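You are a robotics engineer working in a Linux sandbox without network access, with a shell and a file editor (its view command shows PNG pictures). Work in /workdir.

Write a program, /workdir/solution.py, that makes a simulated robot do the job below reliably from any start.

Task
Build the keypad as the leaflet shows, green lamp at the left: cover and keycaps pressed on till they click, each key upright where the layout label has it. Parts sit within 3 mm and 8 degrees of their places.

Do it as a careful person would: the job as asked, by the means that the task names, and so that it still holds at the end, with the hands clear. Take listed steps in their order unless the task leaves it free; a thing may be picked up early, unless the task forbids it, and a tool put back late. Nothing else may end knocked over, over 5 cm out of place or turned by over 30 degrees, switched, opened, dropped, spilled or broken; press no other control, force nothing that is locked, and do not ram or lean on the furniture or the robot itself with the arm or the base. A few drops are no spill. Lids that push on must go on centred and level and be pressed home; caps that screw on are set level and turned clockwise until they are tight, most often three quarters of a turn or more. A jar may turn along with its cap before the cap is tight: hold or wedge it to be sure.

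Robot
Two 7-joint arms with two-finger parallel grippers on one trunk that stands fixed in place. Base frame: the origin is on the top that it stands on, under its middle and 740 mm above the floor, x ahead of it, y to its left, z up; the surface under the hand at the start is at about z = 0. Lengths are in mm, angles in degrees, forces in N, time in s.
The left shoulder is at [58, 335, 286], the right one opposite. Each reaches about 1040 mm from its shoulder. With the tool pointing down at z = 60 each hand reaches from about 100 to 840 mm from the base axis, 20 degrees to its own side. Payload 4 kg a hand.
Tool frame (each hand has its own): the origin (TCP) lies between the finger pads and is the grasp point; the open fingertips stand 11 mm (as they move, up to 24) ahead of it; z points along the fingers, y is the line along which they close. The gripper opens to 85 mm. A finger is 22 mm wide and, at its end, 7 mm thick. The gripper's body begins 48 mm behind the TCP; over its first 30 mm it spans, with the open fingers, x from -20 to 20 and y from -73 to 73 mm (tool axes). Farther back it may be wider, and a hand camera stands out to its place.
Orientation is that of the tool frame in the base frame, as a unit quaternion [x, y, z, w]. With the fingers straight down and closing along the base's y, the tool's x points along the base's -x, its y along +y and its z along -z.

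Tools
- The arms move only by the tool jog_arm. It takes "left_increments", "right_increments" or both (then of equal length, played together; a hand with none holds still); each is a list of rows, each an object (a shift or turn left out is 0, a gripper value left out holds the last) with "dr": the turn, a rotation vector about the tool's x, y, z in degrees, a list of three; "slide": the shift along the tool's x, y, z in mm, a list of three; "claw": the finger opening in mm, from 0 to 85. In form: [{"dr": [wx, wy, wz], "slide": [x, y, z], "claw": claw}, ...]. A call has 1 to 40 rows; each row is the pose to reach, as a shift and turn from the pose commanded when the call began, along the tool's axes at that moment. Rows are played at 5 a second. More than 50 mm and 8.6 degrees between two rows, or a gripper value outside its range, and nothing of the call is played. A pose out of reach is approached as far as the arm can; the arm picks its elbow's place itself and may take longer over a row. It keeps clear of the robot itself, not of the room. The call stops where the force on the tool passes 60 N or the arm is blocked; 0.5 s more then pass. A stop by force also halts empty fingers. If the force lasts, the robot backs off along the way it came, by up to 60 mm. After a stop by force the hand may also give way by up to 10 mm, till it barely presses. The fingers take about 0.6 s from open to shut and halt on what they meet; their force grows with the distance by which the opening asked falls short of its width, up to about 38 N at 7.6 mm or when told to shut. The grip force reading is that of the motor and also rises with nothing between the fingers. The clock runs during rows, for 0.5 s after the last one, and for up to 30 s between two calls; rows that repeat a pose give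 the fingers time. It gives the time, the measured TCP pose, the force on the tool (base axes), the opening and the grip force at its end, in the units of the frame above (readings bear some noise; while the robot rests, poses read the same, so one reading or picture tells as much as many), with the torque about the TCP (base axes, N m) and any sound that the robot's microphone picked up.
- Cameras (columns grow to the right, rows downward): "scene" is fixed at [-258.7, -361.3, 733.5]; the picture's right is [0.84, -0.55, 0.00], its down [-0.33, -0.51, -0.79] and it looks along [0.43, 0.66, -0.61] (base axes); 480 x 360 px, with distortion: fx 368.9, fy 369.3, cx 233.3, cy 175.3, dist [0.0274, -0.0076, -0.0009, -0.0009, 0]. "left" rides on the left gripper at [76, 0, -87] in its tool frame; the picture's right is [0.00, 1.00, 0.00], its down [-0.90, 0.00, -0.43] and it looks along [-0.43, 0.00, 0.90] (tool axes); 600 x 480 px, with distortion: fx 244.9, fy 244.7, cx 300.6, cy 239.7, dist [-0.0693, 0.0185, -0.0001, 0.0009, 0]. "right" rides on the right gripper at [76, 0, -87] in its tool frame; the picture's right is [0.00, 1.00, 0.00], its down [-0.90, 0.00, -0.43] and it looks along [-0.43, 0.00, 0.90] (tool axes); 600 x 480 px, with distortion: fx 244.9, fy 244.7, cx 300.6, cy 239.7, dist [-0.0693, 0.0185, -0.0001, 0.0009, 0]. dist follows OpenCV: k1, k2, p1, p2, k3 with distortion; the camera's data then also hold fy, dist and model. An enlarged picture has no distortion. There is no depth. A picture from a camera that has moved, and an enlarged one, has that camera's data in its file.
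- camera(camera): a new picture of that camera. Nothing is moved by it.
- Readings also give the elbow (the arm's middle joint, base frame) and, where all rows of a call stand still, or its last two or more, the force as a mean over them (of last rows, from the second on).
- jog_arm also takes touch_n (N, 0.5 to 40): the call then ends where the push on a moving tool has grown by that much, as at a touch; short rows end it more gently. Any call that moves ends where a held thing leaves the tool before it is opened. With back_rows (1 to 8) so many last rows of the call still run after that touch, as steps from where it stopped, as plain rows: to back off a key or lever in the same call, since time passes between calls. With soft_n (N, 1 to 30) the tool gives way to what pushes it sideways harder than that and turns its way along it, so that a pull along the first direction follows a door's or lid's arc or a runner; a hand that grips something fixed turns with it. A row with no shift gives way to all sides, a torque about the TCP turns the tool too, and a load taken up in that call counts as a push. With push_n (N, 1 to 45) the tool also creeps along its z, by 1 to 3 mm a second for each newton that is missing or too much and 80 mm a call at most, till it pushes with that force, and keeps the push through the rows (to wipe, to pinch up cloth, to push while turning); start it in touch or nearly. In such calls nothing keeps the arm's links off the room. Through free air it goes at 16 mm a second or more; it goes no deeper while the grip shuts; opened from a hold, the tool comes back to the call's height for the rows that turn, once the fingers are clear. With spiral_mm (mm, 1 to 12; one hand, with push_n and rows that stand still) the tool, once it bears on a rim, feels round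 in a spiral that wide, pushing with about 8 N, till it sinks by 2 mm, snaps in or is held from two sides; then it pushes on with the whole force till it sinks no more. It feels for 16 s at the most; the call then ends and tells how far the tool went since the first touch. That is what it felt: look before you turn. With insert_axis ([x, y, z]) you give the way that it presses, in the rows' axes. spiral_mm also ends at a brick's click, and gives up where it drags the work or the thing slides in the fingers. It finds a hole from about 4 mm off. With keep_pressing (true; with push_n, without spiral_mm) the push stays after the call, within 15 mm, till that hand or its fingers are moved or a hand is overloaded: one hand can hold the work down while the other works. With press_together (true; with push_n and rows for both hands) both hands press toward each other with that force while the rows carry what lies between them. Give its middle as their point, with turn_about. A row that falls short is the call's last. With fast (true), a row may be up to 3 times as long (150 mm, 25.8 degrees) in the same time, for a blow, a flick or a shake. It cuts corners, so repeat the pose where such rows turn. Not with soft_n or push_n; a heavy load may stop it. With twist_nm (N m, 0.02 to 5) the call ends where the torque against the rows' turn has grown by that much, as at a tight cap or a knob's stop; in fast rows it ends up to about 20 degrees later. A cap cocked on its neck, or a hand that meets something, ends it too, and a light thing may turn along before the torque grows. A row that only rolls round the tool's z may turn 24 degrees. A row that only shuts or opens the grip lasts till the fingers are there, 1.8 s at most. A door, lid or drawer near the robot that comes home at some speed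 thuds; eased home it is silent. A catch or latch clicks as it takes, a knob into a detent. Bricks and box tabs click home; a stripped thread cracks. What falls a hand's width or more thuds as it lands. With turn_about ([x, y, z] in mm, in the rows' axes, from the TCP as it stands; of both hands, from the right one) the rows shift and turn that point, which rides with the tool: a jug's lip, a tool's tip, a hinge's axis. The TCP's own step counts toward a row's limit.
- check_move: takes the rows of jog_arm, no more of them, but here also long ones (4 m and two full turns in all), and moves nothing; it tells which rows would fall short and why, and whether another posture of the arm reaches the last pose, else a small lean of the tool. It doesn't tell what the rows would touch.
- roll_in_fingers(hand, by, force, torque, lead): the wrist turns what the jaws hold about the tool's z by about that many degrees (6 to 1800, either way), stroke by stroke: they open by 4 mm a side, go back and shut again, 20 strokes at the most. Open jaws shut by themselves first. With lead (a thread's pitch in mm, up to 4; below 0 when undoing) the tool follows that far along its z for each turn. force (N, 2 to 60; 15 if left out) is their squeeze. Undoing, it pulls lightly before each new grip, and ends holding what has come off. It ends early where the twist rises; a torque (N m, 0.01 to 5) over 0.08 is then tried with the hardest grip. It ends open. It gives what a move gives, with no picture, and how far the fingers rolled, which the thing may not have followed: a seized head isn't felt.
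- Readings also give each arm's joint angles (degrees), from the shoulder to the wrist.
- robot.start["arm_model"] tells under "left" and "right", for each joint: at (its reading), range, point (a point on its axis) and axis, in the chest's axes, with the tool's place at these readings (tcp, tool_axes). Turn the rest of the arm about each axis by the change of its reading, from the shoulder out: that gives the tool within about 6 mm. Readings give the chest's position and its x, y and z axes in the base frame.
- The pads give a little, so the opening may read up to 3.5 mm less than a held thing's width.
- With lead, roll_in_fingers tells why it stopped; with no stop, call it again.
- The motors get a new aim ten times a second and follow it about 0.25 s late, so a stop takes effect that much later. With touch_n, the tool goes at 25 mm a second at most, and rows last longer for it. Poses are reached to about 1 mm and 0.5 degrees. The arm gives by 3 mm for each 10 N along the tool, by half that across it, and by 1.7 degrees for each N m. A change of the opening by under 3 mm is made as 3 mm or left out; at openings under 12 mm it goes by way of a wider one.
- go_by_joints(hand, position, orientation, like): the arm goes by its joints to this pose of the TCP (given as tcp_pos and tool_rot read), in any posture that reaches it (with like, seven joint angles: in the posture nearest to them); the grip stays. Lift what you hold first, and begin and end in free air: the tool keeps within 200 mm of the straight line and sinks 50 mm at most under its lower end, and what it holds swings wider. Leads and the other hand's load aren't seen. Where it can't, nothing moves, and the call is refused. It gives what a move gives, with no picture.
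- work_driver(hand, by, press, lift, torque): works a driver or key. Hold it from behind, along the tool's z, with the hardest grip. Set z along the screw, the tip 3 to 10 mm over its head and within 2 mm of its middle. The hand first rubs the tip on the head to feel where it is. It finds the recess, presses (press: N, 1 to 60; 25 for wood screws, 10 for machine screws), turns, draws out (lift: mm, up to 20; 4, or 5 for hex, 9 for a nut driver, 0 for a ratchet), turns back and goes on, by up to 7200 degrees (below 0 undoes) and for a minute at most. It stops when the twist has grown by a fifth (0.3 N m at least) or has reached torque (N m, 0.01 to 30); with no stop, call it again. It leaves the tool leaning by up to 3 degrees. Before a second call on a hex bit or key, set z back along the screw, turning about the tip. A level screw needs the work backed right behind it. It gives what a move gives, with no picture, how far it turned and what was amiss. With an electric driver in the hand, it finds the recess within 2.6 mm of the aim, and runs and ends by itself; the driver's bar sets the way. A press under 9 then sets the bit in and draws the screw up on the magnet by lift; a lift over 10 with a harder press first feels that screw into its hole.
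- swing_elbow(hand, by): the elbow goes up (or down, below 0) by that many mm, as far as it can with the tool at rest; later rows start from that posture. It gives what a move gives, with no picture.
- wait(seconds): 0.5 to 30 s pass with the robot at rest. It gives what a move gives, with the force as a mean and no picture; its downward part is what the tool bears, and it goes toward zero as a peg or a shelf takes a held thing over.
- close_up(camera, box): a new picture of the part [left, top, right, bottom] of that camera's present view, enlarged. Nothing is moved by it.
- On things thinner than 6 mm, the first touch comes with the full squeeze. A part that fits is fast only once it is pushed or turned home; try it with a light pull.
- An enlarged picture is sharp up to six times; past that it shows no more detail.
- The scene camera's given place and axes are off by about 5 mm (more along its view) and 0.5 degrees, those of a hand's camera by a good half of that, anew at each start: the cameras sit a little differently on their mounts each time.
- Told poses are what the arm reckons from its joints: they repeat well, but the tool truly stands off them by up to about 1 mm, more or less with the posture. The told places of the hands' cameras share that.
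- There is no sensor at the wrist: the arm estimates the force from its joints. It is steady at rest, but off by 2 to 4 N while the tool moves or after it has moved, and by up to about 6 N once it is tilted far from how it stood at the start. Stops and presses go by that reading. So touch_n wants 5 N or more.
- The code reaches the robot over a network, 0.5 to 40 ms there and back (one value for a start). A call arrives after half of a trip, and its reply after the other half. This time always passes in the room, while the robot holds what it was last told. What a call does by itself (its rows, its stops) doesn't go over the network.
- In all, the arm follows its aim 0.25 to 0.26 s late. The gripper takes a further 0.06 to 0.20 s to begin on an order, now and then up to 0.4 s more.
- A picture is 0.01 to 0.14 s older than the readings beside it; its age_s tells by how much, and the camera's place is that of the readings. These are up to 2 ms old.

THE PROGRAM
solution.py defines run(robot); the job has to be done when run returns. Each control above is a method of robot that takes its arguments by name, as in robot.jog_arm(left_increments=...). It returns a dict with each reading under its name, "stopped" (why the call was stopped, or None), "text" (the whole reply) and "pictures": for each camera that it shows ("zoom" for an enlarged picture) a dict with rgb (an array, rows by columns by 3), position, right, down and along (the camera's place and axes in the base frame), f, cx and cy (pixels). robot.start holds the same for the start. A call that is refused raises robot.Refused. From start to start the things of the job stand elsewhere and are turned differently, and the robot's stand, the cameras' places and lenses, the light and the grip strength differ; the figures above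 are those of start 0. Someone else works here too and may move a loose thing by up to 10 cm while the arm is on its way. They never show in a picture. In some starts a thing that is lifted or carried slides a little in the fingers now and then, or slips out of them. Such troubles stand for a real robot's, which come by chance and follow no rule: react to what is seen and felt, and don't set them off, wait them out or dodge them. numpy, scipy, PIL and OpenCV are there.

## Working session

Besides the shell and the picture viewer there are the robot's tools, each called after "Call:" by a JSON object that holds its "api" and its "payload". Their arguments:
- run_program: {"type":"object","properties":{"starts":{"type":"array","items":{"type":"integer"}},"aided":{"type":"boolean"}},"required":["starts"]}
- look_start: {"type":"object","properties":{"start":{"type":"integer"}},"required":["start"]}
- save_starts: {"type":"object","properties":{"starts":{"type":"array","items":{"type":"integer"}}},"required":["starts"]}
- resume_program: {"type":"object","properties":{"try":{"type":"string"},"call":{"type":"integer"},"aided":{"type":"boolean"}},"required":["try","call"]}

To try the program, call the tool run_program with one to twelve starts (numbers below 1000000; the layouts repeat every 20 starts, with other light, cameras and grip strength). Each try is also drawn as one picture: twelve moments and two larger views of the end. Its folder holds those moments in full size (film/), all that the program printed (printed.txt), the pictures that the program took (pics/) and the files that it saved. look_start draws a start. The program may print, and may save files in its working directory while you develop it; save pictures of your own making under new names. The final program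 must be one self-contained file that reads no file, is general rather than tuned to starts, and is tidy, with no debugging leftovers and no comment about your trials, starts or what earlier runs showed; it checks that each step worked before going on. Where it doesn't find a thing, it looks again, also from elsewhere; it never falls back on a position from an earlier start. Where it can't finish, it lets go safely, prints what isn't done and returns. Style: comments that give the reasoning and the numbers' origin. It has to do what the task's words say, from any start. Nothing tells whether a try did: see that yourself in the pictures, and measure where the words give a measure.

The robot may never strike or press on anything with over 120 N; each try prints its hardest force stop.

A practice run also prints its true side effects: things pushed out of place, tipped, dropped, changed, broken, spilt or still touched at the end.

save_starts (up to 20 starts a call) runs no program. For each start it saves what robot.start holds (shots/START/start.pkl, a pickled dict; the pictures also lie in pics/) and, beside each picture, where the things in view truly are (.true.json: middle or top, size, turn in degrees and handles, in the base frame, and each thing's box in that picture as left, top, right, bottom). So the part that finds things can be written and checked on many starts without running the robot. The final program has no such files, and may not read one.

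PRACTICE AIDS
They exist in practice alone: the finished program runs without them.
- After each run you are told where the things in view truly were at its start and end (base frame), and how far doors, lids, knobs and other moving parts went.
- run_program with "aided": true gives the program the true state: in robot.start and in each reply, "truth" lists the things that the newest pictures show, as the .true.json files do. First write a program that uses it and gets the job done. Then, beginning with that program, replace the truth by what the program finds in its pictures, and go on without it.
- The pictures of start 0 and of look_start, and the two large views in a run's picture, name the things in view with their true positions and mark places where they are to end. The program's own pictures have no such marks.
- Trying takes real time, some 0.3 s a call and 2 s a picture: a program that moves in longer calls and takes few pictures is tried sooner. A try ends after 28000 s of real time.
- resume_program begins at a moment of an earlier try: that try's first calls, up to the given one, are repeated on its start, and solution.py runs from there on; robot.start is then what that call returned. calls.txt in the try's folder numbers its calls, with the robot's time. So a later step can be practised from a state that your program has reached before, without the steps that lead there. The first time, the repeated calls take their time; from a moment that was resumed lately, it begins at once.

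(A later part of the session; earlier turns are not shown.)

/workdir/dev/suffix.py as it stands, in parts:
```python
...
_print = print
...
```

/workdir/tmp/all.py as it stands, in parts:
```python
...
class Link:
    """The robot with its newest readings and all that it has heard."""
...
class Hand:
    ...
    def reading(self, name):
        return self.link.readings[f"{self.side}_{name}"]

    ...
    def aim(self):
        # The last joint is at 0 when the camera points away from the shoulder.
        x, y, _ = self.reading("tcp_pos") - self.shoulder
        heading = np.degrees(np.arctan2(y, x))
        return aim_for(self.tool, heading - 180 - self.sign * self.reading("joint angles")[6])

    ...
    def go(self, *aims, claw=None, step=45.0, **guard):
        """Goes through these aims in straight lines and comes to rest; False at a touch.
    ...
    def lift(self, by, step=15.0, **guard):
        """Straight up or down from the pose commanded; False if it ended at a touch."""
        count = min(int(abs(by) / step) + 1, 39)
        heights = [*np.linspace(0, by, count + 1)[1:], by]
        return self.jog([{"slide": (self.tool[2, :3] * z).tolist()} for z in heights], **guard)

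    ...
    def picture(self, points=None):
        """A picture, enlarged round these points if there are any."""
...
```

```bash
cd /workdir && cat src/40_job.py | head -c 29000
```

```text
# ------------------------------------------------------------------ gripping

@dataclass(frozen=True)
class Hold:
    """How a part is taken by its sides."""
    wide: float     # opening to come down over it
    shut: float     # opening asked for
    held: float     # opening that then reads
    loose: float    # opening to let go
    corner: float   # height of the fingertips' lowest corner over its underside
    hover: float    # height of its underside for the look before it is set down
    low: float      # the same when it is let go


HOLDS = {
    # Rigid parts get the full 38 N, with the fingertips just clear of the table.
    PLATE: Hold(63, 45, 56, 64, 2.0, 26.0, 10.5),
    COVER: Hold(63, 45, 56, 64, 2.5, 35.0, 19.5),
    # 3 mm under its width gives 18 N, which doesn't buckle it. The rack leaves room
    # under the sheets; over the plate the fingertips stop just short of its rim.
    CIRCUIT: Hold(64, 46, 49, 58, -4.0, 34.0, 24.7),
    # The rubber only bears its weight when squeezed to half its width. Its holes are
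    # then too narrow for the pins, so it is let go just above them and spreads as it falls.
    DOMES: Hold(64, 24, 25, 62, -4.5, 35.0, 28.7),
    # Held high, and opened by little, the fingers stay clear of the neighbours 9 mm away.
    KEY: Hold(32, 0, 17, 22, 6.5, 40.0, 32.0),
}


def tool_on(turn, pitch, along, corner, opening):
    """The tool's pose on a thing, with the fingertips `along` mm from its middle toward the camera.

    The fingertips are 22 mm wide; when pitched, one corner leads.
    """
    axes, tip = tool_axes(turn, pitch), tip_ahead(opening)
    sin, cos = np.sin(np.radians(pitch)), np.cos(np.radians(pitch))
    x, y, _ = -along * frame(yaw=turn)[:3, 0] - axes @ (-11 * sin, 0, tip)
    return tool_at([x, y, corner + tip * cos + 11 * abs(sin), turn, pitch])


def grips_on(part):
    """The ways to take a part, each with a cost (as rows of travel) for being less sure."""
    hold = HOLDS[part]
    if part is KEY:
        # The more the hand leans toward its camera, the flatter that sees the legend.
        pitches = {10: 0, -12: 0, 20: 5, -22: 10, 30: 14, -32: 25}
        return [(cost, tool_on(turn, pitch, 0, hold.corner, hold.held))
                for turn in (0, 90, 180, 270) for pitch, cost in pitches.items()]
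    # 42 mm from the middle is between the rack's bars, and from there the camera
    # sees both ends of the part if the hand leans back by about 20 degrees.
    pitches = {-20: 0, -12: 6, -28: 12, -4: 14, 8: 22, 18: 28, -34: 30}
    return [(cost, tool_on(turn, pitch, 42, hold.corner, hold.held))
            for turn in (0, 180) for pitch, cost in pitches.items()]


def fingertip_on(turn, pitch):
    """The pose of the shut fingers with their leading corner on a point, or just beside it.

    2.5 mm toward the corner's own side keeps the rest of the tip off the next key.
    """
    sin, cos = np.sin(np.radians(pitch)), np.cos(np.radians(pitch))
    return tool_on(turn, pitch, np.sign(pitch) * (11 * (1 - abs(sin)) * cos - 2.5), 0, 0)


def balls_round(part, grip):
    """Balls in the tool's frame that enclose a part held by this grip."""
    reach = part.half[0] - part.half[1] / 2
    centres = grid(np.linspace(-reach, reach, 7), [0], part.top / 2)[0]
    return np.c_[moved(np.linalg.inv(grip), centres), np.full(7, 1.25 * part.half[1])]


# ------------------------------------------------------------------- the job

TRIES = 6


@dataclass
class Sighting:
    pose: np.ndarray
    eye: np.ndarray     # where the camera stood
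    score: float


class Builder:
    def __init__(self, robot):
        self.link = Link(robot)
        self.hands = [Hand(self.link, side) for side in ("left", "right")]
        self.hand = self.hands[0]   # the one at work; the other is parked
        self.jig = None             # roughly; each hand has its own finer pose for it
        self.keypad = NEST          # the keypad's middle on the jig
        self.legends = None
        self.overviews = []         # wide pictures, the newest first
        self.places = {}            # where each long part was last seen or put
        self.keys = {}              # a Sighting for each slot's key
        self.mounted = set()        # slots that have their key
        self.tray = None
        self.put_back = None        # the aim at which the thing in the hand was picked up
        self.failed = []            # grips that came to nothing on the present part

    # --- looking

    def take(self, hand):
        """Makes this the hand at work."""
        if hand is not self.hand:
            self.hand.park()
            self.hand = hand
            self.keys = {}
        if hand.jig is None and self.jig is not None:
            self.calibrate()

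    def look(self, points, distance, unlike=(), zoom=True):
        """A picture of these points from above, by the hand at work if it can; else None."""
        for hand in sorted(self.hands, key=lambda hand: hand is not self.hand):
            if hand.vantage(points, distance, unlike) is not None:
                self.take(hand)
                hand.travel(hand.vantage(points, distance, unlike), claw=85)
                return hand.picture(points if zoom else None)
        return None

    def overview(self, x, y):
        view = self.look(grid([x - 110, x + 110], [y - 250, y + 250]).reshape(-1, 3), 400, zoom=False)
        if view is not None:
            self.overviews.insert(0, view)
        return view

    def find_jig(self):
        """Looks along the table, at the distance where the arms work best."""
        for x, y in itertools.product((280, 430, 150), (330, -30, 680, -380)):
            view = self.overview(x, y)
            for pose in search(view, JIG, 0, (x, y), 400) if view else ():
                self.jig = pose
                for hand in self.hands:     # the leaflet's foot is 155 mm or more behind the nest
                    hand.leaflet = (pose @ NEST)[0, 3] + 155
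                return
        raise Stuck("the jig was not found")

    def calibrate(self):
        """Calibrates the camera of the hand at work on the jig, and reads the label."""
        hand, aims, views, sightings = self.hand, [], [], []
        points = moved(self.jig, JIG.box(12))
        while len(views) < 3:
            aim = hand.vantage(points, 230, aims)
            if aim is None or len(aims) == 6:
                raise Setback(f"the {hand.side} camera gets no good view of the jig")
            aims.append(aim)
            hand.travel(aim, claw=85)
            view = hand.picture(points)
            for pose in itertools.islice(search(view, JIG, 0, self.jig[:3, 3], 30), 1):
                views.append(view)
                sightings.append(pose)
        hand.mount_error, jig = calibrate(views, sightings)
        # The blank head of the label shows what this camera makes of white.
        blank = moved(jig, grid(np.linspace(-20, 100, 25), [-14, -17], JIG.top))
        for view in views:
            view.pose = view.told @ hand.mount_error
        hand.gain = hand.gain * PAPER / np.median([view.colours(blank) for view in views], axis=(0, 1, 2))
        if self.legends is None:
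            label = moved(jig, LABEL[:, :3])
            aim = hand.vantage(label, 150)
            if aim is not None:
                hand.travel(aim)
            self.legends = Legends(hand.picture(label), jig)
        hand.jig = self.jig = jig

    def leads(self, part):
        """Poses at which a long part may lie: the last known, then those in old and new overviews."""
        if part in self.places:
            yield self.places[part]
        middle = self.places.get(part, self.jig)[:2, 3]
        spots = [middle] + sorted(
            (np.array([x, self.jig[1, 3] + y]) for x in (100, 340) for y in (-250, 0, 250, 480)),
            key=lambda spot: np.linalg.norm(spot - middle))
        old = [] if part in self.places else list(self.overviews)
        for view in itertools.chain(old, (self.overview(*spot) for spot in spots)):
            for level in self.levels(part) if view else ():
                for pose in search(view, part, level, self.jig[:3, 3] + (0, 100, 0), 520):
                    x, y, *_ = numbers(between(self.jig, pose))
                    # The label looks like the plate, and another kit lies beyond the tray.
                    if x < 380 and not (part is PLATE and abs(x) < 20 and abs(y + 41) < 12):
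                        yield pose

    def levels(self, part):
        """Heights to try: as laid out; once handled, also on the table, the jig and the rack."""
        if part not in self.places:
            return [part.store]
        return sorted((0, 14, 26), key=lambda level: abs(level - self.places[part][2, 3]))

    def find(self, part):
        """A long part's pose, and the picture from close above that shows it."""
        for lead in self.leads(part):
            view = self.look(moved(lead, part.box(22)), 170)
            if view is None:
                continue
            for pose in itertools.chain([confirm(view, part, lead)],
                                        search(view, part, lead[2, 3], lead[:3, 3], 110)):
                if pose is not None and view.shows(moved(pose, part.outline[:, :3])).mean() > 0.9:
                    self.places[part] = pose
                    return pose, view
        raise Stuck(f"the {part.name} was not found")

    # --- handling

    def plan(self, part, grips, *poses):
        """Of these grips the best one with which a hand can bring a part through these poses."""
        choices = []
        for hand, (cost, grip) in itertools.product(self.hands, grips):
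            aims = np.array([hand.aim_for(pose @ grip) for pose in poses])
            room = min(hand.margins(raised(aims, up)).min() for up in (0, 40))
            if room > 0:
                cost += (0.3 * hand.effort(np.vstack([hand.aim, aims[:-1]]), aims).sum()
                         + 0.5 * max(30 - room, 0) + 40 * (hand is not self.hand)
                         + 20 * sum(np.allclose(grip, other) for other in self.failed))
                choices.append((cost, hand, grip, aims))
        for _, hand, grip, aims in sorted(choices, key=lambda choice: choice[0]):
            aims[:, 2] = FREE_HEIGHT
            if hand.route(aims[0], aims[-1], balls_round(part, grip)) is not None:
                return hand, grip
        raise Setback(f"no hand can reach the {part.name} and its place")

    def seize(self, part, grip, pose):
        """Comes down over a part from just above, grips it and lifts it.

        Gives the grip as it came about.
        """
        hand, hold = self.hand, HOLDS[part]
        aim = hand.aim_for(pose @ grip)
        if not hand.go(raised(aim, 16), aim, step=3, touch_n=9):
            if hand.aim[2] > aim[2] + 2:
                raise Setback(f"the fingers met something over the {part.name}")
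            hand.lift(1.0)
        hand.claw(hold.shut)
        self.put_back, hand.load = (part, hand.aim), balls_round(part, grip)
        # Closing, the fingers draw the part to their middle and square to them.
        slip = between(hand.tool @ np.linalg.inv(grip), pose)[:3, 3]
        slip -= grip[:3, 1] * (slip @ grip[:3, 1])
        hand.lift(12, step=4)
        self.check_grip(part)
        return between(frame(*slip), grip)

    def check_grip(self, part):
        # The dome sheet's squeeze is under 7 N; the others hold the fingers apart.
        gap = self.hand.reading("width") - HOLDS[part].held
        if abs(gap) > 2.5 or self.hand.reading("grasp_force") < 2.5:
            raise Setback(f"the {part.name} is not in the fingers")

    def let_go(self, part):
        self.hand.claw(HOLDS[part].loose)
        self.put_back, self.hand.load = None, np.zeros((0, 4))

    def recover(self):
        """Empties the hand safely: what it still holds goes back to where it was taken."""
        hand = self.hand
        if self.put_back:
            part, aim = self.put_back
            try:
                self.check_grip(part)
                hand.travel(raised(aim, 12))
                hand.feel_down(12)
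            except Setback:
                pass
            self.let_go(part)
        hand.lift(max(FREE_HEIGHT - hand.aim[2], 1))

    def persist(self, what, step):
        """Repeats a step till it finds its work done."""
        self.failed = []
        for _ in range(TRIES):
            try:
                if step():
                    return
            except Setback as setback:
                print(f"{what}: {setback}; trying again")
                self.recover()
        raise Stuck(f"{what} did not work in {TRIES} tries")

    def press(self, top, grip):
        """Presses on a point with the shut fingertips till something snaps home and stays there.

        The arm gives 1 mm for 3 N, so the depth past the touch sets the force:
        7 mm for about 20 N, then more, up to the 45 N that a push fit may need.
        """
        hand = self.hand
        aim = hand.aim_for(top @ grip)
        for first in (7, 10, 13):
            hand.go(raised(aim, 12), claw=0)
            hand.go(raised(aim, 2), step=6)
            self.link.sounds.clear()
            depth = first
            hand.lift(-2 - depth, step=1.5)
            while "snap" not in self.link.sounds and hand.reading("force")[2] < 44 and depth < 20:
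                hand.lift(-3, step=1.5)
                depth += 3
            hand.lift(depth + 12, step=3)
            clicks = [sound for sound in self.link.sounds if sound in ("snap", "pop")]
            if clicks[-1:] == ["snap"]:
                return True
        return False

    # --- the four layers

    def seat(self, part, view):
        return sight_jig(view, self.hand.jig) @ self.keypad @ frame(z=part.seat)

    def lay(self, part):
        """One look at a long part: True if it is in its place, else it is brought there."""
        pose, view = self.find(part)
        off = numbers(between(self.seat(part, view), pose))
        # Hung up on a pin or a guide, a part is 3 mm high on average, and tilted.
        if (abs(off) < (2.2, 2.2, 2.2, 1.5, 1.0, 3.5)).all():
            if part in (PLATE, COVER):
                self.keypad = self.keypad @ frame(off[0], off[1], 0, off[3])
            return True
        hand, grip = self.plan(part, grips_on(part), pose, self.jig @ self.keypad @ frame(z=part.seat))
        self.take(hand)
        self.failed.append(grip)
        hand.travel(raised(hand.aim_for(pose @ grip), 24), claw=HOLDS[part].wide)
        view = hand.picture(moved(pose, part.box(15)))
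        pose = measure(view, part, pose, (4, 4, 2, 2, 1, 1), 5)
        if pose is None:
            raise Setback(f"the {part.name} is no longer where it was")
        self.set_down(part, self.seize(part, grip, pose))
        return False

    def set_down(self, part, grip):
        hand, hold = self.hand, HOLDS[part]
        hover = frame(z=hold.hover - part.seat)
        seat = hand.jig @ self.keypad @ frame(z=part.seat)
        hand.travel(hand.aim_for(seat @ hover @ grip))
        width = hold.held / 49 if part is DOMES else 1.0
        for _ in range(3):
            self.check_grip(part)
            view = hand.picture(moved(seat @ hover, part.box(25)))
            pose = measure(view, part, view.tool @ np.linalg.inv(grip), (4, 2, 3, 2, 3, 2), 6, width)
            if pose is None:
                raise Setback(f"the {part.name} is not seen in the fingers")
            view.blinds.append((pose, *part.box(2)[[0, -1]]))
            seat, grip = self.seat(part, view), between(pose, view.tool)
            aim = hand.aim_for(seat @ hover @ grip, np.linalg.inv(grip))
            was = hand.aim
            hand.settle(aim)
            if abs(aim - was).max() < 3:
                break
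        if part is DOMES:
            hand.settle(raised(aim, hold.low - hold.hover))
        else:
            hand.feel_down(hold.hover - hold.low + hand.aim[2] - aim[2])
        self.let_go(part)
        self.places[part] = seat
        hand.lift(15, step=5)

    def close_cover(self):
        top = self.jig @ self.keypad @ frame(z=COVER.seat + COVER.top + 1)
        hand, grip = self.plan(KEY, [(abs(pitch), fingertip_on(turn, pitch)) for turn in (0, 90, 180, 270)
                                     for pitch in (-10, 10, -20, 20, -30, 30)], top)
        self.take(hand)
        top = hand.jig @ self.keypad @ frame(z=COVER.seat + COVER.top + 1)
        hand.travel(raised(hand.aim_for(top @ grip), 20), claw=0)
        if not self.press(top, grip):
            raise Setback("the cover did not click")
        return True

    # --- the keys

    def find_tray(self):
        """The middle of the largest patch of the tray's blue beside the jig."""
        points = moved(self.jig, grid(np.arange(-480, 480, 6.0), np.arange(-300, 300, 6.0), KEY.store))
        x, y, _ = self.jig[:3, 3]
        for view in itertools.chain(list(self.overviews),
                                    (self.overview(x, y + side) for side in (-300, 300))):
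            if view:
                blue = likeness(view.colours(points), TRAY_BLUE) * view.shows(points)
                share = cv2.blur(blue, (41, 41))
                middle = points[np.unravel_index(cv2.GaussianBlur(share, (0, 0), 3).argmax(), share.shape)]
                corners = middle + grid([-120, 120], [-120, 120])
                if share.max() > 0.2 and view.shows(corners).all():
                    return middle
        return self.jig[:3, 3]

    def level_at(self, point):
        """The height on which a loose key stands here."""
        x, y, _ = moved(np.linalg.inv(self.jig), point)
        if abs(x) < JIG.half[0] and abs(y) < JIG.half[1]:
            on_keypad = abs(x) < COVER.half[0] and abs(y - NEST[1, 3]) < COVER.half[1]
            return KEY.seat if on_keypad else JIG.top
        return KEY.store

    def find_key(self, slot):
        """Looks for a slot's key, from two sides because of gloss, and notes all keys that it sees."""
        if self.tray is None:
            self.tray = self.find_tray()
        last = self.keys.pop(slot).pose[:3, 3] if slot in self.keys else self.tray
        spots = [last, self.tray, self.jig[:3, 3]] + [
            last + 190 * frame(yaw=turn)[:3, 0] for turn in range(0, 360, 60)]
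        for spot in spots:
            aims = []
            for _ in range(2):
                view = self.look(grid([-115, 115], [-115, 115], 19).reshape(-1, 3) + (*spot[:2], 0), 250, aims)
                if view is None:
                    break
                aims.append(self.hand.aim)
                self.note_keys(view, spot)
                if slot in self.keys:
                    return
        raise Stuck("a keycap was not found standing upright")

    def note_keys(self, view, spot):
        found = self.legends.scan(view, KEY.store, spot, 170)
        wanted = [slot for slot in range(len(SLOTS)) if slot not in self.mounted]
        if not found:
            return
        scores = np.array([scores for scores, _ in found])
        for index, slot in zip(*linear_sum_assignment(scores, maximize=True)):
            score = scores[index, slot]
            if slot in wanted and score > max(0.7, scores[index].max() - 0.02):
                self.keys[slot] = Sighting(found[index][1][slot], view.pose[:3, 3], score)

    def read_key(self, view, slot, guess, radius, swing):
        """The pose of a slot's key near a guess, or None.

        Shadow or gloss can halve the score; then the legend must be just where it was expected.
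        """
        scores, poses = self.legends.match(view, guess, radius, swing)
        least = 0.25 if np.linalg.norm(between(guess, poses[slot])[:2, 3]) < 1.5 else 0.5
        return poses[slot] if scores[slot] > max(least, scores.max() - 0.05) else None

    def mount(self, slot):
        if slot not in self.keys:
            self.find_key(slot)
        hand, grip = self.plan(KEY, grips_on(KEY), self.keys[slot].pose, self.jig @ self.keypad @ stem_of(slot))
        if hand is not self.hand:
            self.take(hand)
            return False
        self.failed.append(grip)
        hold, seen = HOLDS[KEY], self.keys[slot]
        hand.travel(raised(hand.aim_for(seen.pose @ grip), 20), claw=hold.wide)
        view = hand.picture(moved(seen.pose, KEY.box(14)))
        pose = self.read_key(view, slot, seen.pose, 8, 20)
        if pose is None:
            self.find_key(slot)
            raise Setback("the keycap is no longer where it was")
        grip = self.seize(KEY, grip, pose)

        seat = hand.jig @ self.keypad @ stem_of(slot)
        hover = frame(z=hold.hover - KEY.seat)
        hand.travel(hand.aim_for(seat @ hover @ grip))
        self.check_grip(KEY)
        view = hand.picture(moved(seat @ hover, KEY.box(14)))
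        pose = self.read_key(view, slot, view.tool @ np.linalg.inv(grip), 6, 12)
        if pose is None:
            raise Setback("the keycap is not seen in the fingers")
        grip = between(pose, view.tool)
        aim = hand.aim_for(seat @ hover @ grip)
        hand.settle(raised(aim, -2))
        hand.feel_down(hand.aim[2] - aim[2] + hold.hover - hold.low)
        self.let_go(KEY)
        seen.pose = seat
        hand.lift(18, step=6)

        view = hand.picture(moved(seat, KEY.box(14)))
        pose = self.read_key(view, slot, seat @ frame(z=1), 6, 12)
        if pose is None or np.linalg.norm(between(seat, pose)[:2, 3]) > 2.5:
            raise Setback("the keycap did not settle on its stem")
        _, _, _, turn, pitch = aim_for(grip, 0)
        if not self.press(seat @ frame(z=KEY.top + 1), fingertip_on(90 * round(turn / 90), pitch)):
            raise Stuck("a keycap did not click")
        self.mounted.add(slot)
        del self.keys[slot]
        return True

    def check_keys(self):
        """The slots whose key is not seen upright in its place."""
        wrong, aims = list(range(len(SLOTS))), []
        while wrong and len(aims) < 3:
            view = self.look(moved(self.jig @ self.keypad @ frame(z=KEY.seat), COVER.box(10)), 150, aims)
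            aims.append(self.hand.aim)
            keypad = sight_jig(view, self.hand.jig) @ self.keypad
            wrong = [slot for slot in wrong
                     if self.read_key(view, slot, keypad @ stem_of(slot), 3, 6) is None]
        return wrong

    def steps(self):
        """The leaflet's steps: a name and a function for persist() each."""
        yield "calibrating on the jig", lambda: self.calibrate() is None
        for part in (PLATE, CIRCUIT, DOMES, COVER):
            yield f"laying the {part.name}", lambda part=part: self.lay(part)
        yield "pressing the cover on", self.close_cover
        for slot, (row, column) in enumerate(SLOTS):
            yield f"key {column + 1} of the {('far', 'near')[row]} row", lambda slot=slot: self.mount(slot)


def run(robot):
    builder = Builder(robot)
    steps = list(builder.steps())
    try:
        for hand in builder.hands:
            hand.lift(max(330 - hand.aim[2], 1), step=45)
        builder.hands[1].park()
        builder.find_jig()
        while steps:
            builder.persist(*steps[0])
            steps.pop(0)
        wrong = builder.check_keys()
        print(f"Not seen in their places: keys {wrong}" if wrong else "The keypad is built.")
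    except (Stuck, Setback) as reason:
        print(f"Stopped: {reason}. Not done: " + ", ".join(name for name, _ in steps))
    try:
        builder.recover()
        builder.hand.park()
    except Setback as reason:
        print(f"The hand is not parked: {reason}")
```

```bash
cd /workdir && cat dev/build.sh dev/suffix.py dev/l.sh dev/off.py; ls; ls runs 2>/dev/null | tail -30; ls dev tmp | head -120
```

```text
#!/bin/bash
# build.sh [final | extra files]
cd /workdir
if [ "$1" = final ]; then cat src/*.py > solution.py; else cat src/*.py dev/suffix.py "$@" > solution.py; fi
python3 -m py_compile solution.py && wc -l solution.py; rm -rf __pycache__


# ---- development only
import pickle as _pk, traceback as _tb, time as _time
np.set_printoptions(suppress=True, precision=2, linewidth=200)
_LOG = []
_T = {}
def log(*a):
    _LOG.append(' '.join(str(x) for x in a))
class _Rec:
    def __init__(s, robot):
        s._r = robot; s.start = robot.start; s.Refused = robot.Refused; s.calls = []
    def __getattr__(s, name):
        def f(**kw):
            r = getattr(s._r, name)(**kw)
            c = dict(r)
            if c.get('pictures'):
                c['pictures'] = {k: {**p, 'rgb': cv2.imencode('.png', p['rgb'])[1]} for k, p in c['pictures'].items()}
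            s.calls.append((name, kw, c))
            n = len(s.calls); _T['n'] = n
            if r.get('truth'): _T['truth'] = r['truth']
            if 'time' in r:
                h = 'right' if ('right_increments' in kw or kw.get('hand') == 'right') else 'left'
                extra = [l for l in r['text'].split('\n') if not l.startswith(('left_', 'right_', 'chest', 'time', 'left joints', 'right joints'))]
                rows = kw.get(h + '_increments', [])
                T = np.eye(4); T[:3, :3] = Rotation.from_quat(r[h + '_tool_rot']).as_matrix(); T[:3, 3] = r[h + '_tcp_pos']
                log(f'   #{n} t={r["time"]:.1f} {h[0]} {name if name != "jog_arm" else len(rows)}', aim_for(T, -180), 'F', r[h + '_force'], 'w', r[h + '_width'], r[h + '_grasp_force'],
                    'j', [round(j) for j in r[h + '_joint angles']], ' | '.join(e[:110] if 'changed by' in e else e[:400] for e in extra))
            else:
                log(f'   #{n} {name}', kw.get('box', ''))
            return r
        return f
def _truth(name, near=None):
    out = [t for t in _T.get('truth', []) if name in t['name']]
    if near is not None: out = sorted(out, key=lambda t: np.linalg.norm(np.array(t['centre'][:2]) - near[:2]))[:1]
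    return [(t['centre'], t['yaw'], t['tilt'], t['foot_top_z']) for t in out]
_measure = measure
def measure(view, part, guess, spread, reach, width=1.0):
    p = _measure(view, part, guess, spread, reach, width)
    if reach != 8 or p is not None:
        log('  measure', part.name, reach, None if p is None else numbers(p), '' if p is None else ('vs guess', numbers(between(guess, p))), _truth(part.name.split()[0]) if part is not JIG else '')
    return p
_sight = sight_jig
def sight_jig(view, jig):
    p = _sight(view, jig); log('  sight_jig', numbers(between(jig, p))[:4]); return p
_cal = calibrate
def calibrate(views, s):
    e, j = _cal(views, s); log('  calibrate', numbers(e), numbers(j @ NEST)); return e, j
_read = Builder.read_key
def _rk(self, view, slot, guess, radius, swing):
    sc, ps = self.legends.match(view, guess, radius, swing)
    log('  read', slot, '%.2f other %.2f' % (sc[slot], np.delete(sc, slot).max()), numbers(ps[slot]), 'vs guess', numbers(between(guess, ps[slot]))[[0, 1, 3]], _truth('keycap', guess[:3, 3]))
    return _read(self, view, slot, guess, radius, swing)
Builder.read_key = _rk
_note = Builder.note_keys
def _nk(self, *a):
    _note(self, *a); log('  keys', {int(k): round(float(v.score), 2) for k, v in sorted(self.keys.items())}, 'gain', self.hand.gain)
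Builder.note_keys = _nk
_persist = Builder.persist
def _ps(self, what, step):
    log('==', what); _persist(self, what, step)
Builder.persist = _ps
_print = print
def print(*a):
    log('!!', *a); _print('#%s' % _T.get('n'), *a)
_run = run
def run(robot):
    rec = _Rec(robot); t0 = _time.time()
    try:
        (globals().get('probe') or _run)(rec)
    except Exception:
        print(_tb.format_exc())
    finally:
        _print('calls', len(rec.calls), 'real s', round(_time.time() - t0))
        open('log.txt', 'w').write('\n'.join(_LOG) + '\n')
        if True:
            _pk.dump((robot.start, rec.calls), open('calls.pkl', 'wb'))
#!/bin/bash
# l.sh run from to : log lines between two call numbers
f=$(ls -d /workdir/runs/$1 | head -1)/log.txt
awk -v a=$2 -v b=$3 '{ if (match($0,/^   #[0-9]+/)) n=substr($0,5,RLENGTH-4)+0; if (n>=a && n<=b) print }' $f | sed -e 's/stopped in row \([0-9]*\) ([a-z]* hand): the force on the tool changed.*/TOUCH \1/' -e 's/  */ /g' | cut -c1-${4:-330}
"""offline helpers"""
import sys,pickle,time,numpy as np,cv2,glob,types
np.set_printoptions(suppress=True,precision=2,linewidth=220)
S=types.ModuleType('S'); sys.modules['S']=S
exec(compile(''.join(open(f).read() for f in sorted(glob.glob('/workdir/src/*.py'))),'/workdir/tmp/all.py','exec'),S.__dict__)
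open('/workdir/tmp/all.py','w').write(''.join(open(f).read() for f in sorted(glob.glob('/workdir/src/*.py'))))
from S import *
def tool_of(r,h):
    T=np.eye(4); T[:3,:3]=Rotation.from_quat(r[h+'_tool_rot']).as_matrix(); T[:3,3]=r[h+'_tcp_pos']; return T
MOUNT=np.eye(4); MOUNT[:3,:3]=np.c_[[0,1.,0],[-.9026,0,-.4305],[-.4305,0,.9026]]; MOUNT[:3,3]=[76,0,-87]
def load(f,err=np.eye(4),h='left'):
    d=pickle.load(open('/workdir/runs/'+f+'.pkl','rb')); pic=d[0]
    w=d[2][h+'_width'] if len(d)>2 and isinstance(d[2],dict) else 85
    v=View(pic,err,np.ones(3),camera_pose(pic)@np.linalg.inv(MOUNT),w); v.truth=d[1]; v.w=w
    return v
def draw(v,items,k=1):
    im=cv2.resize(np.clip(v.rgb,0,255).astype(np.uint8),None,fx=k,fy=k,interpolation=cv2.INTER_CUBIC)
    for pose,pts in items:
        if pose is None: continue
        P=moved(pose,pts[:,:3]); sh=v.shows(P)
        for p,s in zip(v.pixels(P),sh):
            if np.abs(p).max()<5000: cv2.circle(im,(int((p[0]+.5)*k),int((p[1]+.5)*k)),1,(255,0,255) if s else (255,255,0),-1)
    return im
def sheet(ims,cols,out='/workdir/tmp/v.png'):
    h=max(i.shape[0] for i in ims); w=max(i.shape[1] for i in ims)
    W=np.zeros((h*((len(ims)+cols-1)//cols),w*cols,3),np.uint8)
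    for n,i in enumerate(ims): W[n//cols*h:n//cols*h+i.shape[0],n%cols*w:n%cols*w+i.shape[1]]=i
    cv2.imwrite(out,W[:,:,::-1])

def calls(run):
    run=sorted(glob.glob('/workdir/runs/%s*'%run))[0]
    st,cs=pickle.load(open(run+'/calls.pkl','rb'))
    return st,cs
def cal_of(run):
    run=sorted(glob.glob('/workdir/runs/%s*'%run))[0]
    import re
    out=[]
    for l in open(run+'/log.txt'):
        if l.startswith('  calibrate'):
            a=[[float(x) for x in g.split()] for g in re.findall(r'\[([^\]]*)\]',l)]
            out.append((frame(*a[0]),frame(*a[1])@np.linalg.inv(NEST)))
    return out
def view_of(cs,n,err=np.eye(4),gain=np.ones(3)):
    name,kw,r=cs[n-1]; h=kw['camera']
    pic=dict(list(r['pictures'].values())[0]); pic['rgb']=cv2.imdecode(pic['rgb'],1)
    m=n-1
    while 'left_tcp_pos' not in cs[m][2]: m-=1
    v=View(pic,err,gain,tool_of(cs[m][2],h),cs[m][2][h+'_width']); v.truth=r.get('truth'); return v
def pic_view(run,name,err=np.eye(4),w=70.4):
    import json
    run=sorted(glob.glob('/workdir/runs/%s*'%run))[0]
    pic=json.load(open(run+'/pics/'+name+'.json')); pic['rgb']=cv2.imread(run+'/pics/'+name+'.png')[:,:,::-1]
    return View(pic,err,np.ones(3),camera_pose(pic)@np.linalg.inv(MOUNT),w)
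def why(view,part,guess,spread,reach,width=1.0):
    placing=lambda x,_: guess@frame(*x[:6])@np.diag([1,width+x[6],1,1])
    outline,rim=part.outline,0.
    if part in SHEETS:
        outline=np.vstack([outline]+[hole(x,y,part.top,HOLE_RADIUS) for x,y in HOLES]); rim=3.2*width
    x,points,on=fit([view],[(outline,part.top,rim)],placing,[*spread,0.1*(width<1)],reach)
    sides=[on[points[:,3+a]*s>.99] for a in (0,1) for s in (1,-1)]
    p=placing(x,view)
    print(x,[(len(s),int(s.sum())) for s in sides],face_colour(view,part,p),'like %.2f'%likeness(face_colour(view,part,p),part.colour),'marks %.2f'%mark_contrast(view,part,p))
    im=np.clip(view.rgb,0,255).astype(np.uint8).copy()
    for q,o in zip(view.pixels(moved(p,points[:,:3])),on): cv2.circle(im,(int(q[0]+.5),int(q[1]+.5)),1,(0,255,0) if o else (255,0,0),-1)
    return im
dev
pics
runs
shots
solution.py
src
start0
tmp
010_start0
011_start0
012_start0
013_start0
014_start0
015_start0
016_start0
017_start0
018_start0
019_start0
020_start0
021_start0
022_start0
023_start0
024_start0
025_start0
026_start0
027_start0
028_start1
028_start10
028_start11
028_start12
028_start2
028_start3
028_start4
028_start5
028_start6
028_start7
028_start8
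028_start9
dev:
base.py
build.sh
l.sh
mont.py
off.py
suffix.py
vis.py

tmp:
a1.py
a2.py
a3.py
all.py
b1.py
b2.py
c1.py
cal.pkl
col.py
h0.png
h10.png
h15.png
h5.png
par.pkl
par2.pkl
sc0.png
sc12.png
sc18.png
sc6.png
t.py
t2.py
t3.py
t4.py
t5.py
v.png
v2.png
```

```bash
cd /workdir && dev/l.sh 028_start11 84 125 260; grep -h swing runs/*/calls.txt | head
```

```text
 #84 t=135.0 l 2 [ 325.7 294.1 58.9 -270.59 -20.03] F [-1.7, 0.2, -1.7] w 56.0 33.5 j [162, -48, 118, 135, 68, 64, -6] 
 #85 t=135.9 l 2 [ 325.7 294. 58.8 -270.59 -20.03] F [-1.7, 0.2, -1.6] w 56.0 33.9 j [162, -48, 118, 135, 68, 64, -6] 
 #86 t=141.2 l 24 [ 325.6 293.4 44.1 -270.57 -20.11] F [-1.7, 0.1, 2.2] w 56.0 33.8 j [164, -50, 120, 135, 71, 63, -9] 
 #87 t=142.5 l 2 [ 325.6 293.6 43. -270.25 -20.11] F [-2.0, -0.4, -0.5] w 64.4 0.1 j [164, -50, 120, 135, 71, 63, -9] 
 #88 t=144.0 l 5 [ 325.2 293.4 58.4 -270.25 -20.11] F [-1.4, 0.6, -1.9] w 64.4 0.0 j [163, -48, 118, 135, 68, 64, -6] 
 #89 t=147.5 l 15 [ 282.8 338.1 108. -180.24 -2.75] F [-0.4, -1.7, -0.5] w 85.3 0.0 j [124, -24, 116, 141, 37, 37, -38] 
 #90 close_up [53, 0, 552, 399]
 measure cover 8 [325.8 337.09 20.24 -90.15 0.63 0.37] ('vs guess', array([ 1.02, -0.19, 0.47, -0.02, 0.63, 0.37])) [([325.0, 338.0, 29.0], -90.0, 0, [21.0, 37.0])]
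 sight_jig [ 0.15 0.1 -0.43 -0.03]
== pressing the cover on
 #91 t=149.0 l 4 [ 321.5 337.4 76.1 -179.99 -10.21] F [0.8, -1.7, -0.2] w 0.0 27.8 j [136, -37, 125, 130, 42, 46, -42] 
 #92 t=149.9 l 2 [ 320.9 337.2 68.9 -180.11 -10.21] F [-0.3, -2.8, -1.2] w 0.0 27.4 j [137, -38, 128, 131, 42, 44, -42] 
 #93 t=151.0 l 3 [ 322.1 337.4 58.8 -180.11 -10.21] F [-0.8, -1.0, -0.2] w 0.0 27.4 j [139, -39, 129, 131, 44, 43, -44] 
 #94 t=153.1 l 8 [ 322.4 337.5 55.4 -180.13 -9.87] F [-3.3, -0.8, 16.3] w 0.0 24.3 j [139, -39, 130, 132, 46, 42, -45] heard: snap
 #95 t=155.2 l 8 [ 322.3 337.1 68.7 -180.12 -9.98] F [-1.1, -0.2, -4.4] w 0.0 27.8 j [137, -38, 127, 131, 43, 44, -43] heard: pop
 #96 t=156.1 l 2 [ 321.3 337.6 68.6 -180.12 -9.98] F [-1.1, -0.9, -3.7] w 0.0 27.2 j [137, -38, 127, 131, 43, 44, -43] 
 #97 t=157.2 l 3 [ 321.7 337.7 58.6 -180.11 -10.1 ] F [-0.5, -1.2, -0.3] w 0.0 27.5 j [139, -39, 129, 131, 45, 43, -44] 
 #98 t=159.7 l 10 [ 322.1 337.8 55.4 -180.22 -9.87] F [-4.2, -0.8, 24.1] w 0.0 24.0 j [139, -40, 130, 132, 46, 42, -45] heard: snap
 #99 t=162.0 l 9 [ 321.7 337.6 68.6 -180.09 -10.1 ] F [-0.4, -0.6, -0.9] w 0.0 26.9 j [137, -38, 128, 131, 42, 44, -42] heard: pop
 #100 t=162.9 l 2 [ 321.7 337.4 68.5 -180.13 -9.87] F [-0.4, -0.3, -1.1] w 0.0 27.4 j [138, -38, 128, 131, 43, 44, -42] 
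 #101 t=164.0 l 3 [ 321.5 336.9 59.6 -180.09 -10.1 ] F [-1.4, -1.2, -0.6] w 0.0 27.3 j [138, -39, 129, 131, 44, 42, -43] 
 #102 t=166.9 l 12 [ 321.7 336.3 55.3 -180.23 -9.76] F [-5.6, -1.7, 34.2] w 0.0 23.6 j [139, -39, 130, 132, 46, 41, -45] heard: snap
 #103 t=169.4 l 10 [ 321.7 336.9 69.1 -180.08 -10.1 ] F [0.1, -2.0, -2.0] w 0.0 26.8 j [137, -38, 127, 131, 43, 44, -42] heard: pop
!! pressing the cover on: the cover did not click; trying again
 #104 t=170.5 l 3 [ 321.4 336.7 90.4 -180.09 -10.1 ] F [-0.7, 0.4, -2.4] w 0.0 27.7 j [134, -36, 123, 130, 39, 48, -39] 
 #105 t=171.8 l 4 [ 321.7 337.2 76.5 -180.12 -9.87] F [-1.0, 0.3, -1.7] w 0.0 26.8 j [136, -37, 126, 131, 41, 45, -41] 
 #106 t=172.7 l 2 [ 321.2 336.9 68.5 -180.09 -10.21] F [-0.7, 0.1, -1.1] w 0.0 27.0 j [137, -38, 127, 131, 43, 44, -42] 
 #107 t=173.8 l 3 [ 322.1 337.6 59. -180.13 -9.98] F [-1.3, -0.8, -0.8] w 0.0 27.2 j [139, -39, 129, 131, 45, 42, -44] 
 #108 t=175.9 l 8 [ 322.4 338.1 55.8 -180.15 -9.76] F [-4.7, -0.5, 17.8] w 0.0 23.6 j [139, -39, 130, 132, 46, 42, -45] 
 #109 t=177.2 l 4 [ 322.3 338.1 55.4 -180.15 -9.76] F [-5.7, -0.7, 23.6] w 0.0 23.8 j [140, -39, 130, 132, 46, 42, -45] heard: snap
 #110 t=179.6 l 9 [ 322. 337.7 68.8 -180.13 -9.98] F [-0.9, -1.0, -3.1] w 0.0 27.6 j [137, -38, 127, 131, 43, 44, -43] heard: pop
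 #111 t=180.4 l 2 [ 322. 337.6 68.8 -180.13 -9.98] F [-1.0, -0.9, -3.0] w 0.0 26.8 j [137, -38, 127, 131, 43, 44, -43] 
 #112 t=181.6 l 3 [ 321.5 337.3 58.8 -180.08 -9.64] F [0.2, -1.0, 0.4] w 0.0 27.0 j [138, -39, 128, 132, 45, 42, -44] 
 #113 t=184.1 l 10 [ 321.8 337.5 55.3 -180.21 -9.29] F [-2.5, -2.0, 24.2] w 0.0 24.0 j [139, -39, 130, 132, 46, 40, -44] heard: snap
 #114 t=186.4 l 9 [ 321.5 336.9 68.8 -180.2 -9.76] F [-0.1, -0.8, -2.3] w 0.0 26.9 j [137, -38, 127, 131, 43, 43, -42] heard: pop
 #115 t=187.3 l 2 [ 321.5 338.1 69.1 -180.09 -10.1 ] F [1.0, -1.5, -2.2] w 0.0 27.4 j [137, -38, 127, 131, 43, 44, -42] 
 #116 t=188.4 l 3 [ 321.4 337.2 58.5 -180.13 -9.98] F [-1.0, -0.9, -1.3] w 0.0 27.3 j [139, -39, 129, 131, 45, 42, -44] 
 #117 t=191.3 l 12 [ 321.7 336.7 55. -180.15 -9.52] F [-5.5, -0.7, 35.7] w 0.0 24.3 j [140, -39, 130, 132, 46, 41, -46] heard: snap
 #118 t=193.8 l 10 [ 321.7 337.3 68.6 -180.13 -9.87] F [0.3, -0.2, -2.6] w 0.0 27.6 j [138, -38, 127, 131, 43, 44, -43] heard: pop
!! pressing the cover on: the cover did not click; trying again
 #119 t=194.9 l 3 [ 321.8 336.4 89.7 -180.13 -9.87] F [-0.9, -1.6, -3.9] w 0.0 27.2 j [135, -35, 124, 130, 39, 47, -39] 
 #120 t=196.2 l 4 [ 321.2 337.2 77.5 -180.13 -9.98] F [0.0, -1.6, -0.1] w 0.0 27.6 j [136, -36, 126, 131, 41, 45, -41] 
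 #121 t=197.1 l 2 [ 321.5 337.7 68.2 -180.08 -10.21] F [-0.9, -1.4, -0.7] w 0.0 27.3 j [137, -38, 127, 131, 43, 44, -42] 
 #122 t=198.2 l 3 [ 321.7 337.4 59.1 -180.13 -9.98] F [-0.5, -1.1, 0.4] w 0.0 27.7 j [139, -39, 129, 131, 45, 42, -44] 
 #123 t=200.3 l 8 [ 321.7 337.6 55.7 -180.14 -9.87] F [-2.5, -1.5, 18.6] w 0.0 23.9 j [140, -39, 130, 132, 46, 42, -45] 
 #124 t=201.6 l 4 [ 321.8 337.7 55.3 -180.15 -9.64] F [-3.9, -1.4, 28.4] w 0.0 23.9 j [140, -39, 130, 132, 46, 42, -45] heard: snap
 #125 t=203.9 l 9 [ 322.4 337.7 68.6 -180.13 -9.98] F [-0.2, -0.9, -1.5] w 0.0 27.6 j [138, -38, 127, 131, 43, 44, -43] heard: pop
254 297.5 s swing_elbow
```

```bash
cd /workdir && ls runs/028_start11; cat runs/028_start11/printed.txt; for s in 1 2 3 4 5 6 7 8 9 10 11 12; do echo "--- $s"; grep -n '!!' runs/028_start$s/log.txt | cut -c1-160; done
```

```text
calls.pkl
calls.txt
film
film.png
log.txt
pics
printed.txt
solution.py
#103 pressing the cover on: the cover did not click; trying again
#118 pressing the cover on: the cover did not click; trying again
#133 pressing the cover on: the cover did not click; trying again
#148 pressing the cover on: the cover did not click; trying again
#163 pressing the cover on: the cover did not click; trying again
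#434 key 6 of the near row: the keycap is no longer where it was; trying again
#491 The keypad is built.
calls 493 real s 1088
--- 1
31:!! laying the back plate: the back plate is no longer where it was; trying again
157:!! key 1 of the far row: the left arm fell short of its aim; trying again
160:!! key 1 of the far row: the left arm fell short of its aim; trying again
163:!! key 1 of the far row: the left arm fell short of its aim; trying again
166:!! key 1 of the far row: the left arm fell short of its aim; trying again
169:!! key 1 of the far row: the left arm fell short of its aim; trying again
172:!! key 1 of the far row: the left arm fell short of its aim; trying again
174:!! Stopped: key 1 of the far row did not work in 6 tries. Not done: key 1 of the far row, key 2 of the far row, key 3 of the far row, key 4 of the far row, 
--- 2
520:!! key 8 of the near row: the keycap is no longer where it was; trying again
563:!! The keypad is built.
--- 3
114:!! laying the dome sheet: stopped in row 4 (left hand): the held thing left the tool; the commanded pose is now the measured one; trying again
127:!! laying the dome sheet: stopped in row 2 (left hand): the held thing left the tool; the commanded pose is now the measured one; trying again
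140:!! laying the dome sheet: stopped in row 5 (left hand): the held thing left the tool; the commanded pose is now the measured one; trying again
153:!! laying the dome sheet: stopped in row 5 (left hand): the held thing left the tool; the commanded pose is now the measured one; trying again
163:!! laying the dome sheet: the dome sheet is no longer where it was; trying again
165:!! Stopped: laying the dome sheet did not work in 6 tries. Not done: laying the dome sheet, laying the cover, pressing the cover on, key 1 of the far row, k
--- 4
31:!! laying the back plate: the back plate is no longer where it was; trying again
298:!! key 6 of the far row: the keycap did not settle on its stem; trying again
309:!! key 6 of the far row: the keycap is not seen in the fingers; trying again
464:!! key 4 of the near row: the keycap is no longer where it was; trying again
600:!! The keypad is built.
--- 5
181:!! key 2 of the far row: the right camera gets no good view of the jig; trying again
199:!! key 2 of the far row: the right camera gets no good view of the jig; trying again
217:!! key 2 of the far row: the right camera gets no good view of the jig; trying again
235:!! key 2 of the far row: the right camera gets no good view of the jig; trying again
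253:!! key 2 of the far row: the right camera gets no good view of the jig; trying again
271:!! key 2 of the far row: the right camera gets no good view of the jig; trying again
273:!! Stopped: key 2 of the far row did not work in 6 tries. Not done: key 2 of the far row, key 3 of the far row, key 4 of the far row, key 5 of the far row, 
--- 6
31:!! laying the back plate: the back plate is no longer where it was; trying again
40:!! laying the back plate: the back plate is no longer where it was; trying again
319:!! key 7 of the far row: the keycap is no longer where it was; trying again
567:!! The keypad is built.
--- 7
54:!! laying the back plate: the back plate is no longer where it was; trying again
63:!! laying the back plate: the back plate is no longer where it was; trying again
312:!! key 4 of the far row: the keycap did not settle on its stem; trying again
371:!! Stopped: a keycap was not found standing upright. Not done: key 4 of the far row, key 5 of the far row, key 6 of the far row, key 7 of the far row, key 8
--- 8
338:!! key 8 of the far row: the keycap did not settle on its stem; trying again
383:!! key 8 of the far row: the left arm fell short of its aim; trying again
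419:!! key 8 of the far row: the left arm fell short of its aim; trying again
455:!! key 8 of the far row: the left arm fell short of its aim; trying again
491:!! key 8 of the far row: the left arm fell short of its aim; trying again
527:!! key 8 of the far row: the left arm fell short of its aim; trying again
529:!! Stopped: key 8 of the far row did not work in 6 tries. Not done: key 8 of the far row, key 1 of the near row, key 2 of the near row, key 3 of the near ro
--- 9
368:!! key 8 of the far row: the keycap did not settle on its stem; trying again
413:!! key 8 of the far row: the left arm fell short of its aim; trying again
469:!! Stopped: a keycap was not found standing upright. Not done: key 8 of the far row, key 1 of the near row, key 2 of the near row, key 3 of the near row, ke
--- 10
93:!! laying the dome sheet: stopped in row 1 (left hand): the held thing left the tool; the commanded pose is now the measured one; trying again
304:!! key 6 of the far row: the keycap did not settle on its stem; trying again
315:!! key 6 of the far row: the keycap is not seen in the fingers; trying again
586:!! The keypad is built.
--- 11
150:!! pressing the cover on: the cover did not click; trying again
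166:!! pressing the cover on: the cover did not click; trying again
182:!! pressing the cover on: the cover did not click; trying again
198:!! pressing the cover on: the cover did not click; trying again
214:!! pressing the cover on: the cover did not click; trying again
544:!! key 6 of the near row: the keycap is no longer where it was; trying again
630:!! The keypad is built.
--- 12
168:!! key 1 of the far row: the left arm fell short of its aim; trying again
171:!! key 1 of the far row: the left arm fell short of its aim; trying again
174:!! key 1 of the far row: the left arm fell short of its aim; trying again
177:!! key 1 of the far row: the left arm fell short of its aim; trying again
180:!! key 1 of the far row: the left arm fell short of its aim; trying again
183:!! key 1 of the far row: the left arm fell short of its aim; trying again
185:!! Stopped: key 1 of the far row did not work in 6 tries. Not done: key 1 of the far row, key 2 of the far row, key 3 of the far row, key 4 of the far row, 
```

```bash
cd /workdir && cat > dev/p1.py <<'EOF'

def probe(robot):
    link = Link(robot); hand = Hand(link, 'left')
    a0 = hand.aim.copy()
    def st(tag):
        _print(tag, hand.aim[:3], hand.reading('force'), hand.reading('moment'), link.sounds); link.sounds.clear()
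    for rep in range(2):
        hand.go(a0); st('start')
        hand.lift(-10, step=1.5); st('press')
        for k in range(10):
            hand.lift(1.0, step=0.5); st('up %d' % k)
            if hand.reading('force')[2] < 0: break
        hand.lift(5); st('clear')
        hand.picture(np.array([[326-40,337-130,30],[326+40,337+130,30.]]))
EOF
dev/build.sh dev/p1.py; dev/l.sh 028_start11 163 175 260
```

```text
1400 solution.py
 #163 t=266.9 l 10 [ 321.9 337. 68.3 -180.1 -9.76] F [-1.5, -0.3, -3.0] w 0.0 27.2 j [137, -38, 128, 131, 43, 43, -42] heard: pop
!! pressing the cover on: the cover did not click; trying again
 #164 t=268.0 l 3 [ 322.4 336.8 90.1 -180.22 -9.76] F [-1.5, -1.9, -2.2] w 0.0 27.0 j [134, -35, 123, 130, 39, 47, -39] 
 #165 t=269.4 l 4 [ 320.9 337.8 76.6 -180.12 -10.21] F [-0.4, -1.7, -1.6] w 0.0 27.4 j [136, -37, 126, 130, 41, 46, -41] 
 #166 t=270.3 l 2 [ 321.4 336.7 68.5 -180.21 -9.76] F [-0.5, -1.4, 0.5] w 0.0 26.8 j [137, -38, 127, 131, 43, 44, -43] 
 #167 t=271.4 l 3 [ 321.7 337.4 58.8 -180.12 -10.21] F [-0.5, -1.2, 0.1] w 0.0 27.0 j [139, -39, 130, 131, 44, 42, -43] 
 #168 t=273.5 l 8 [ 322.1 337.8 56. -180.13 -9.98] F [-4.1, -1.1, 18.1] w 0.0 23.8 j [140, -39, 130, 131, 45, 42, -44] 
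 #169 t=274.8 l 4 [ 322. 337.8 55. -180.13 -9.98] F [-5.2, -1.2, 24.4] w 0.0 24.3 j [140, -39, 131, 132, 45, 42, -44] heard: snap
 #170 t=277.1 l 9 [ 323. 337.7 69.2 -180.12 -10.21] F [-1.1, -0.5, -2.7] w 0.0 27.3 j [138, -38, 128, 131, 42, 44, -42] 
== key 1 of the far row
 #171 t=280.2 l 12 [ 230.9 37.3 300.6 -179.66 9.98] F [-0.2, 0.1, -0.9] w 85.3 0.0 j [127, 2, 62, 108, 8, 67, -68] 
 #172 camera 
 #173 t=282.1 l 6 [ 280.3 24.5 180.3 -180.23 -3.09] F [-0.4, -0.1, -2.7] w 85.3 0.1 j [89, 24, 50, 110, -24, 59, -27] 
 #174 close_up [133, 13, 464, 277]
 keys {0: 0.95, 1: 0.94, 2: 0.95, 3: 0.87, 4: 0.96, 5: 0.91, 6: 0.89, 7: 0.78, 8: 0.93, 9: 0.95, 10: 0.94, 12: 0.97, 13: 0.88, 14: 0.9, 15: 0.87} gain [0.92 0.91 0.91]
 #175 t=285.3 l 6 [ 307.5 -52.8 56.6 -161.96 -11.73] F [-0.9, -2.7, -0.7] w 31.6 0.1 j [75, 46, 40, 101, -47, 58, -30] 
```

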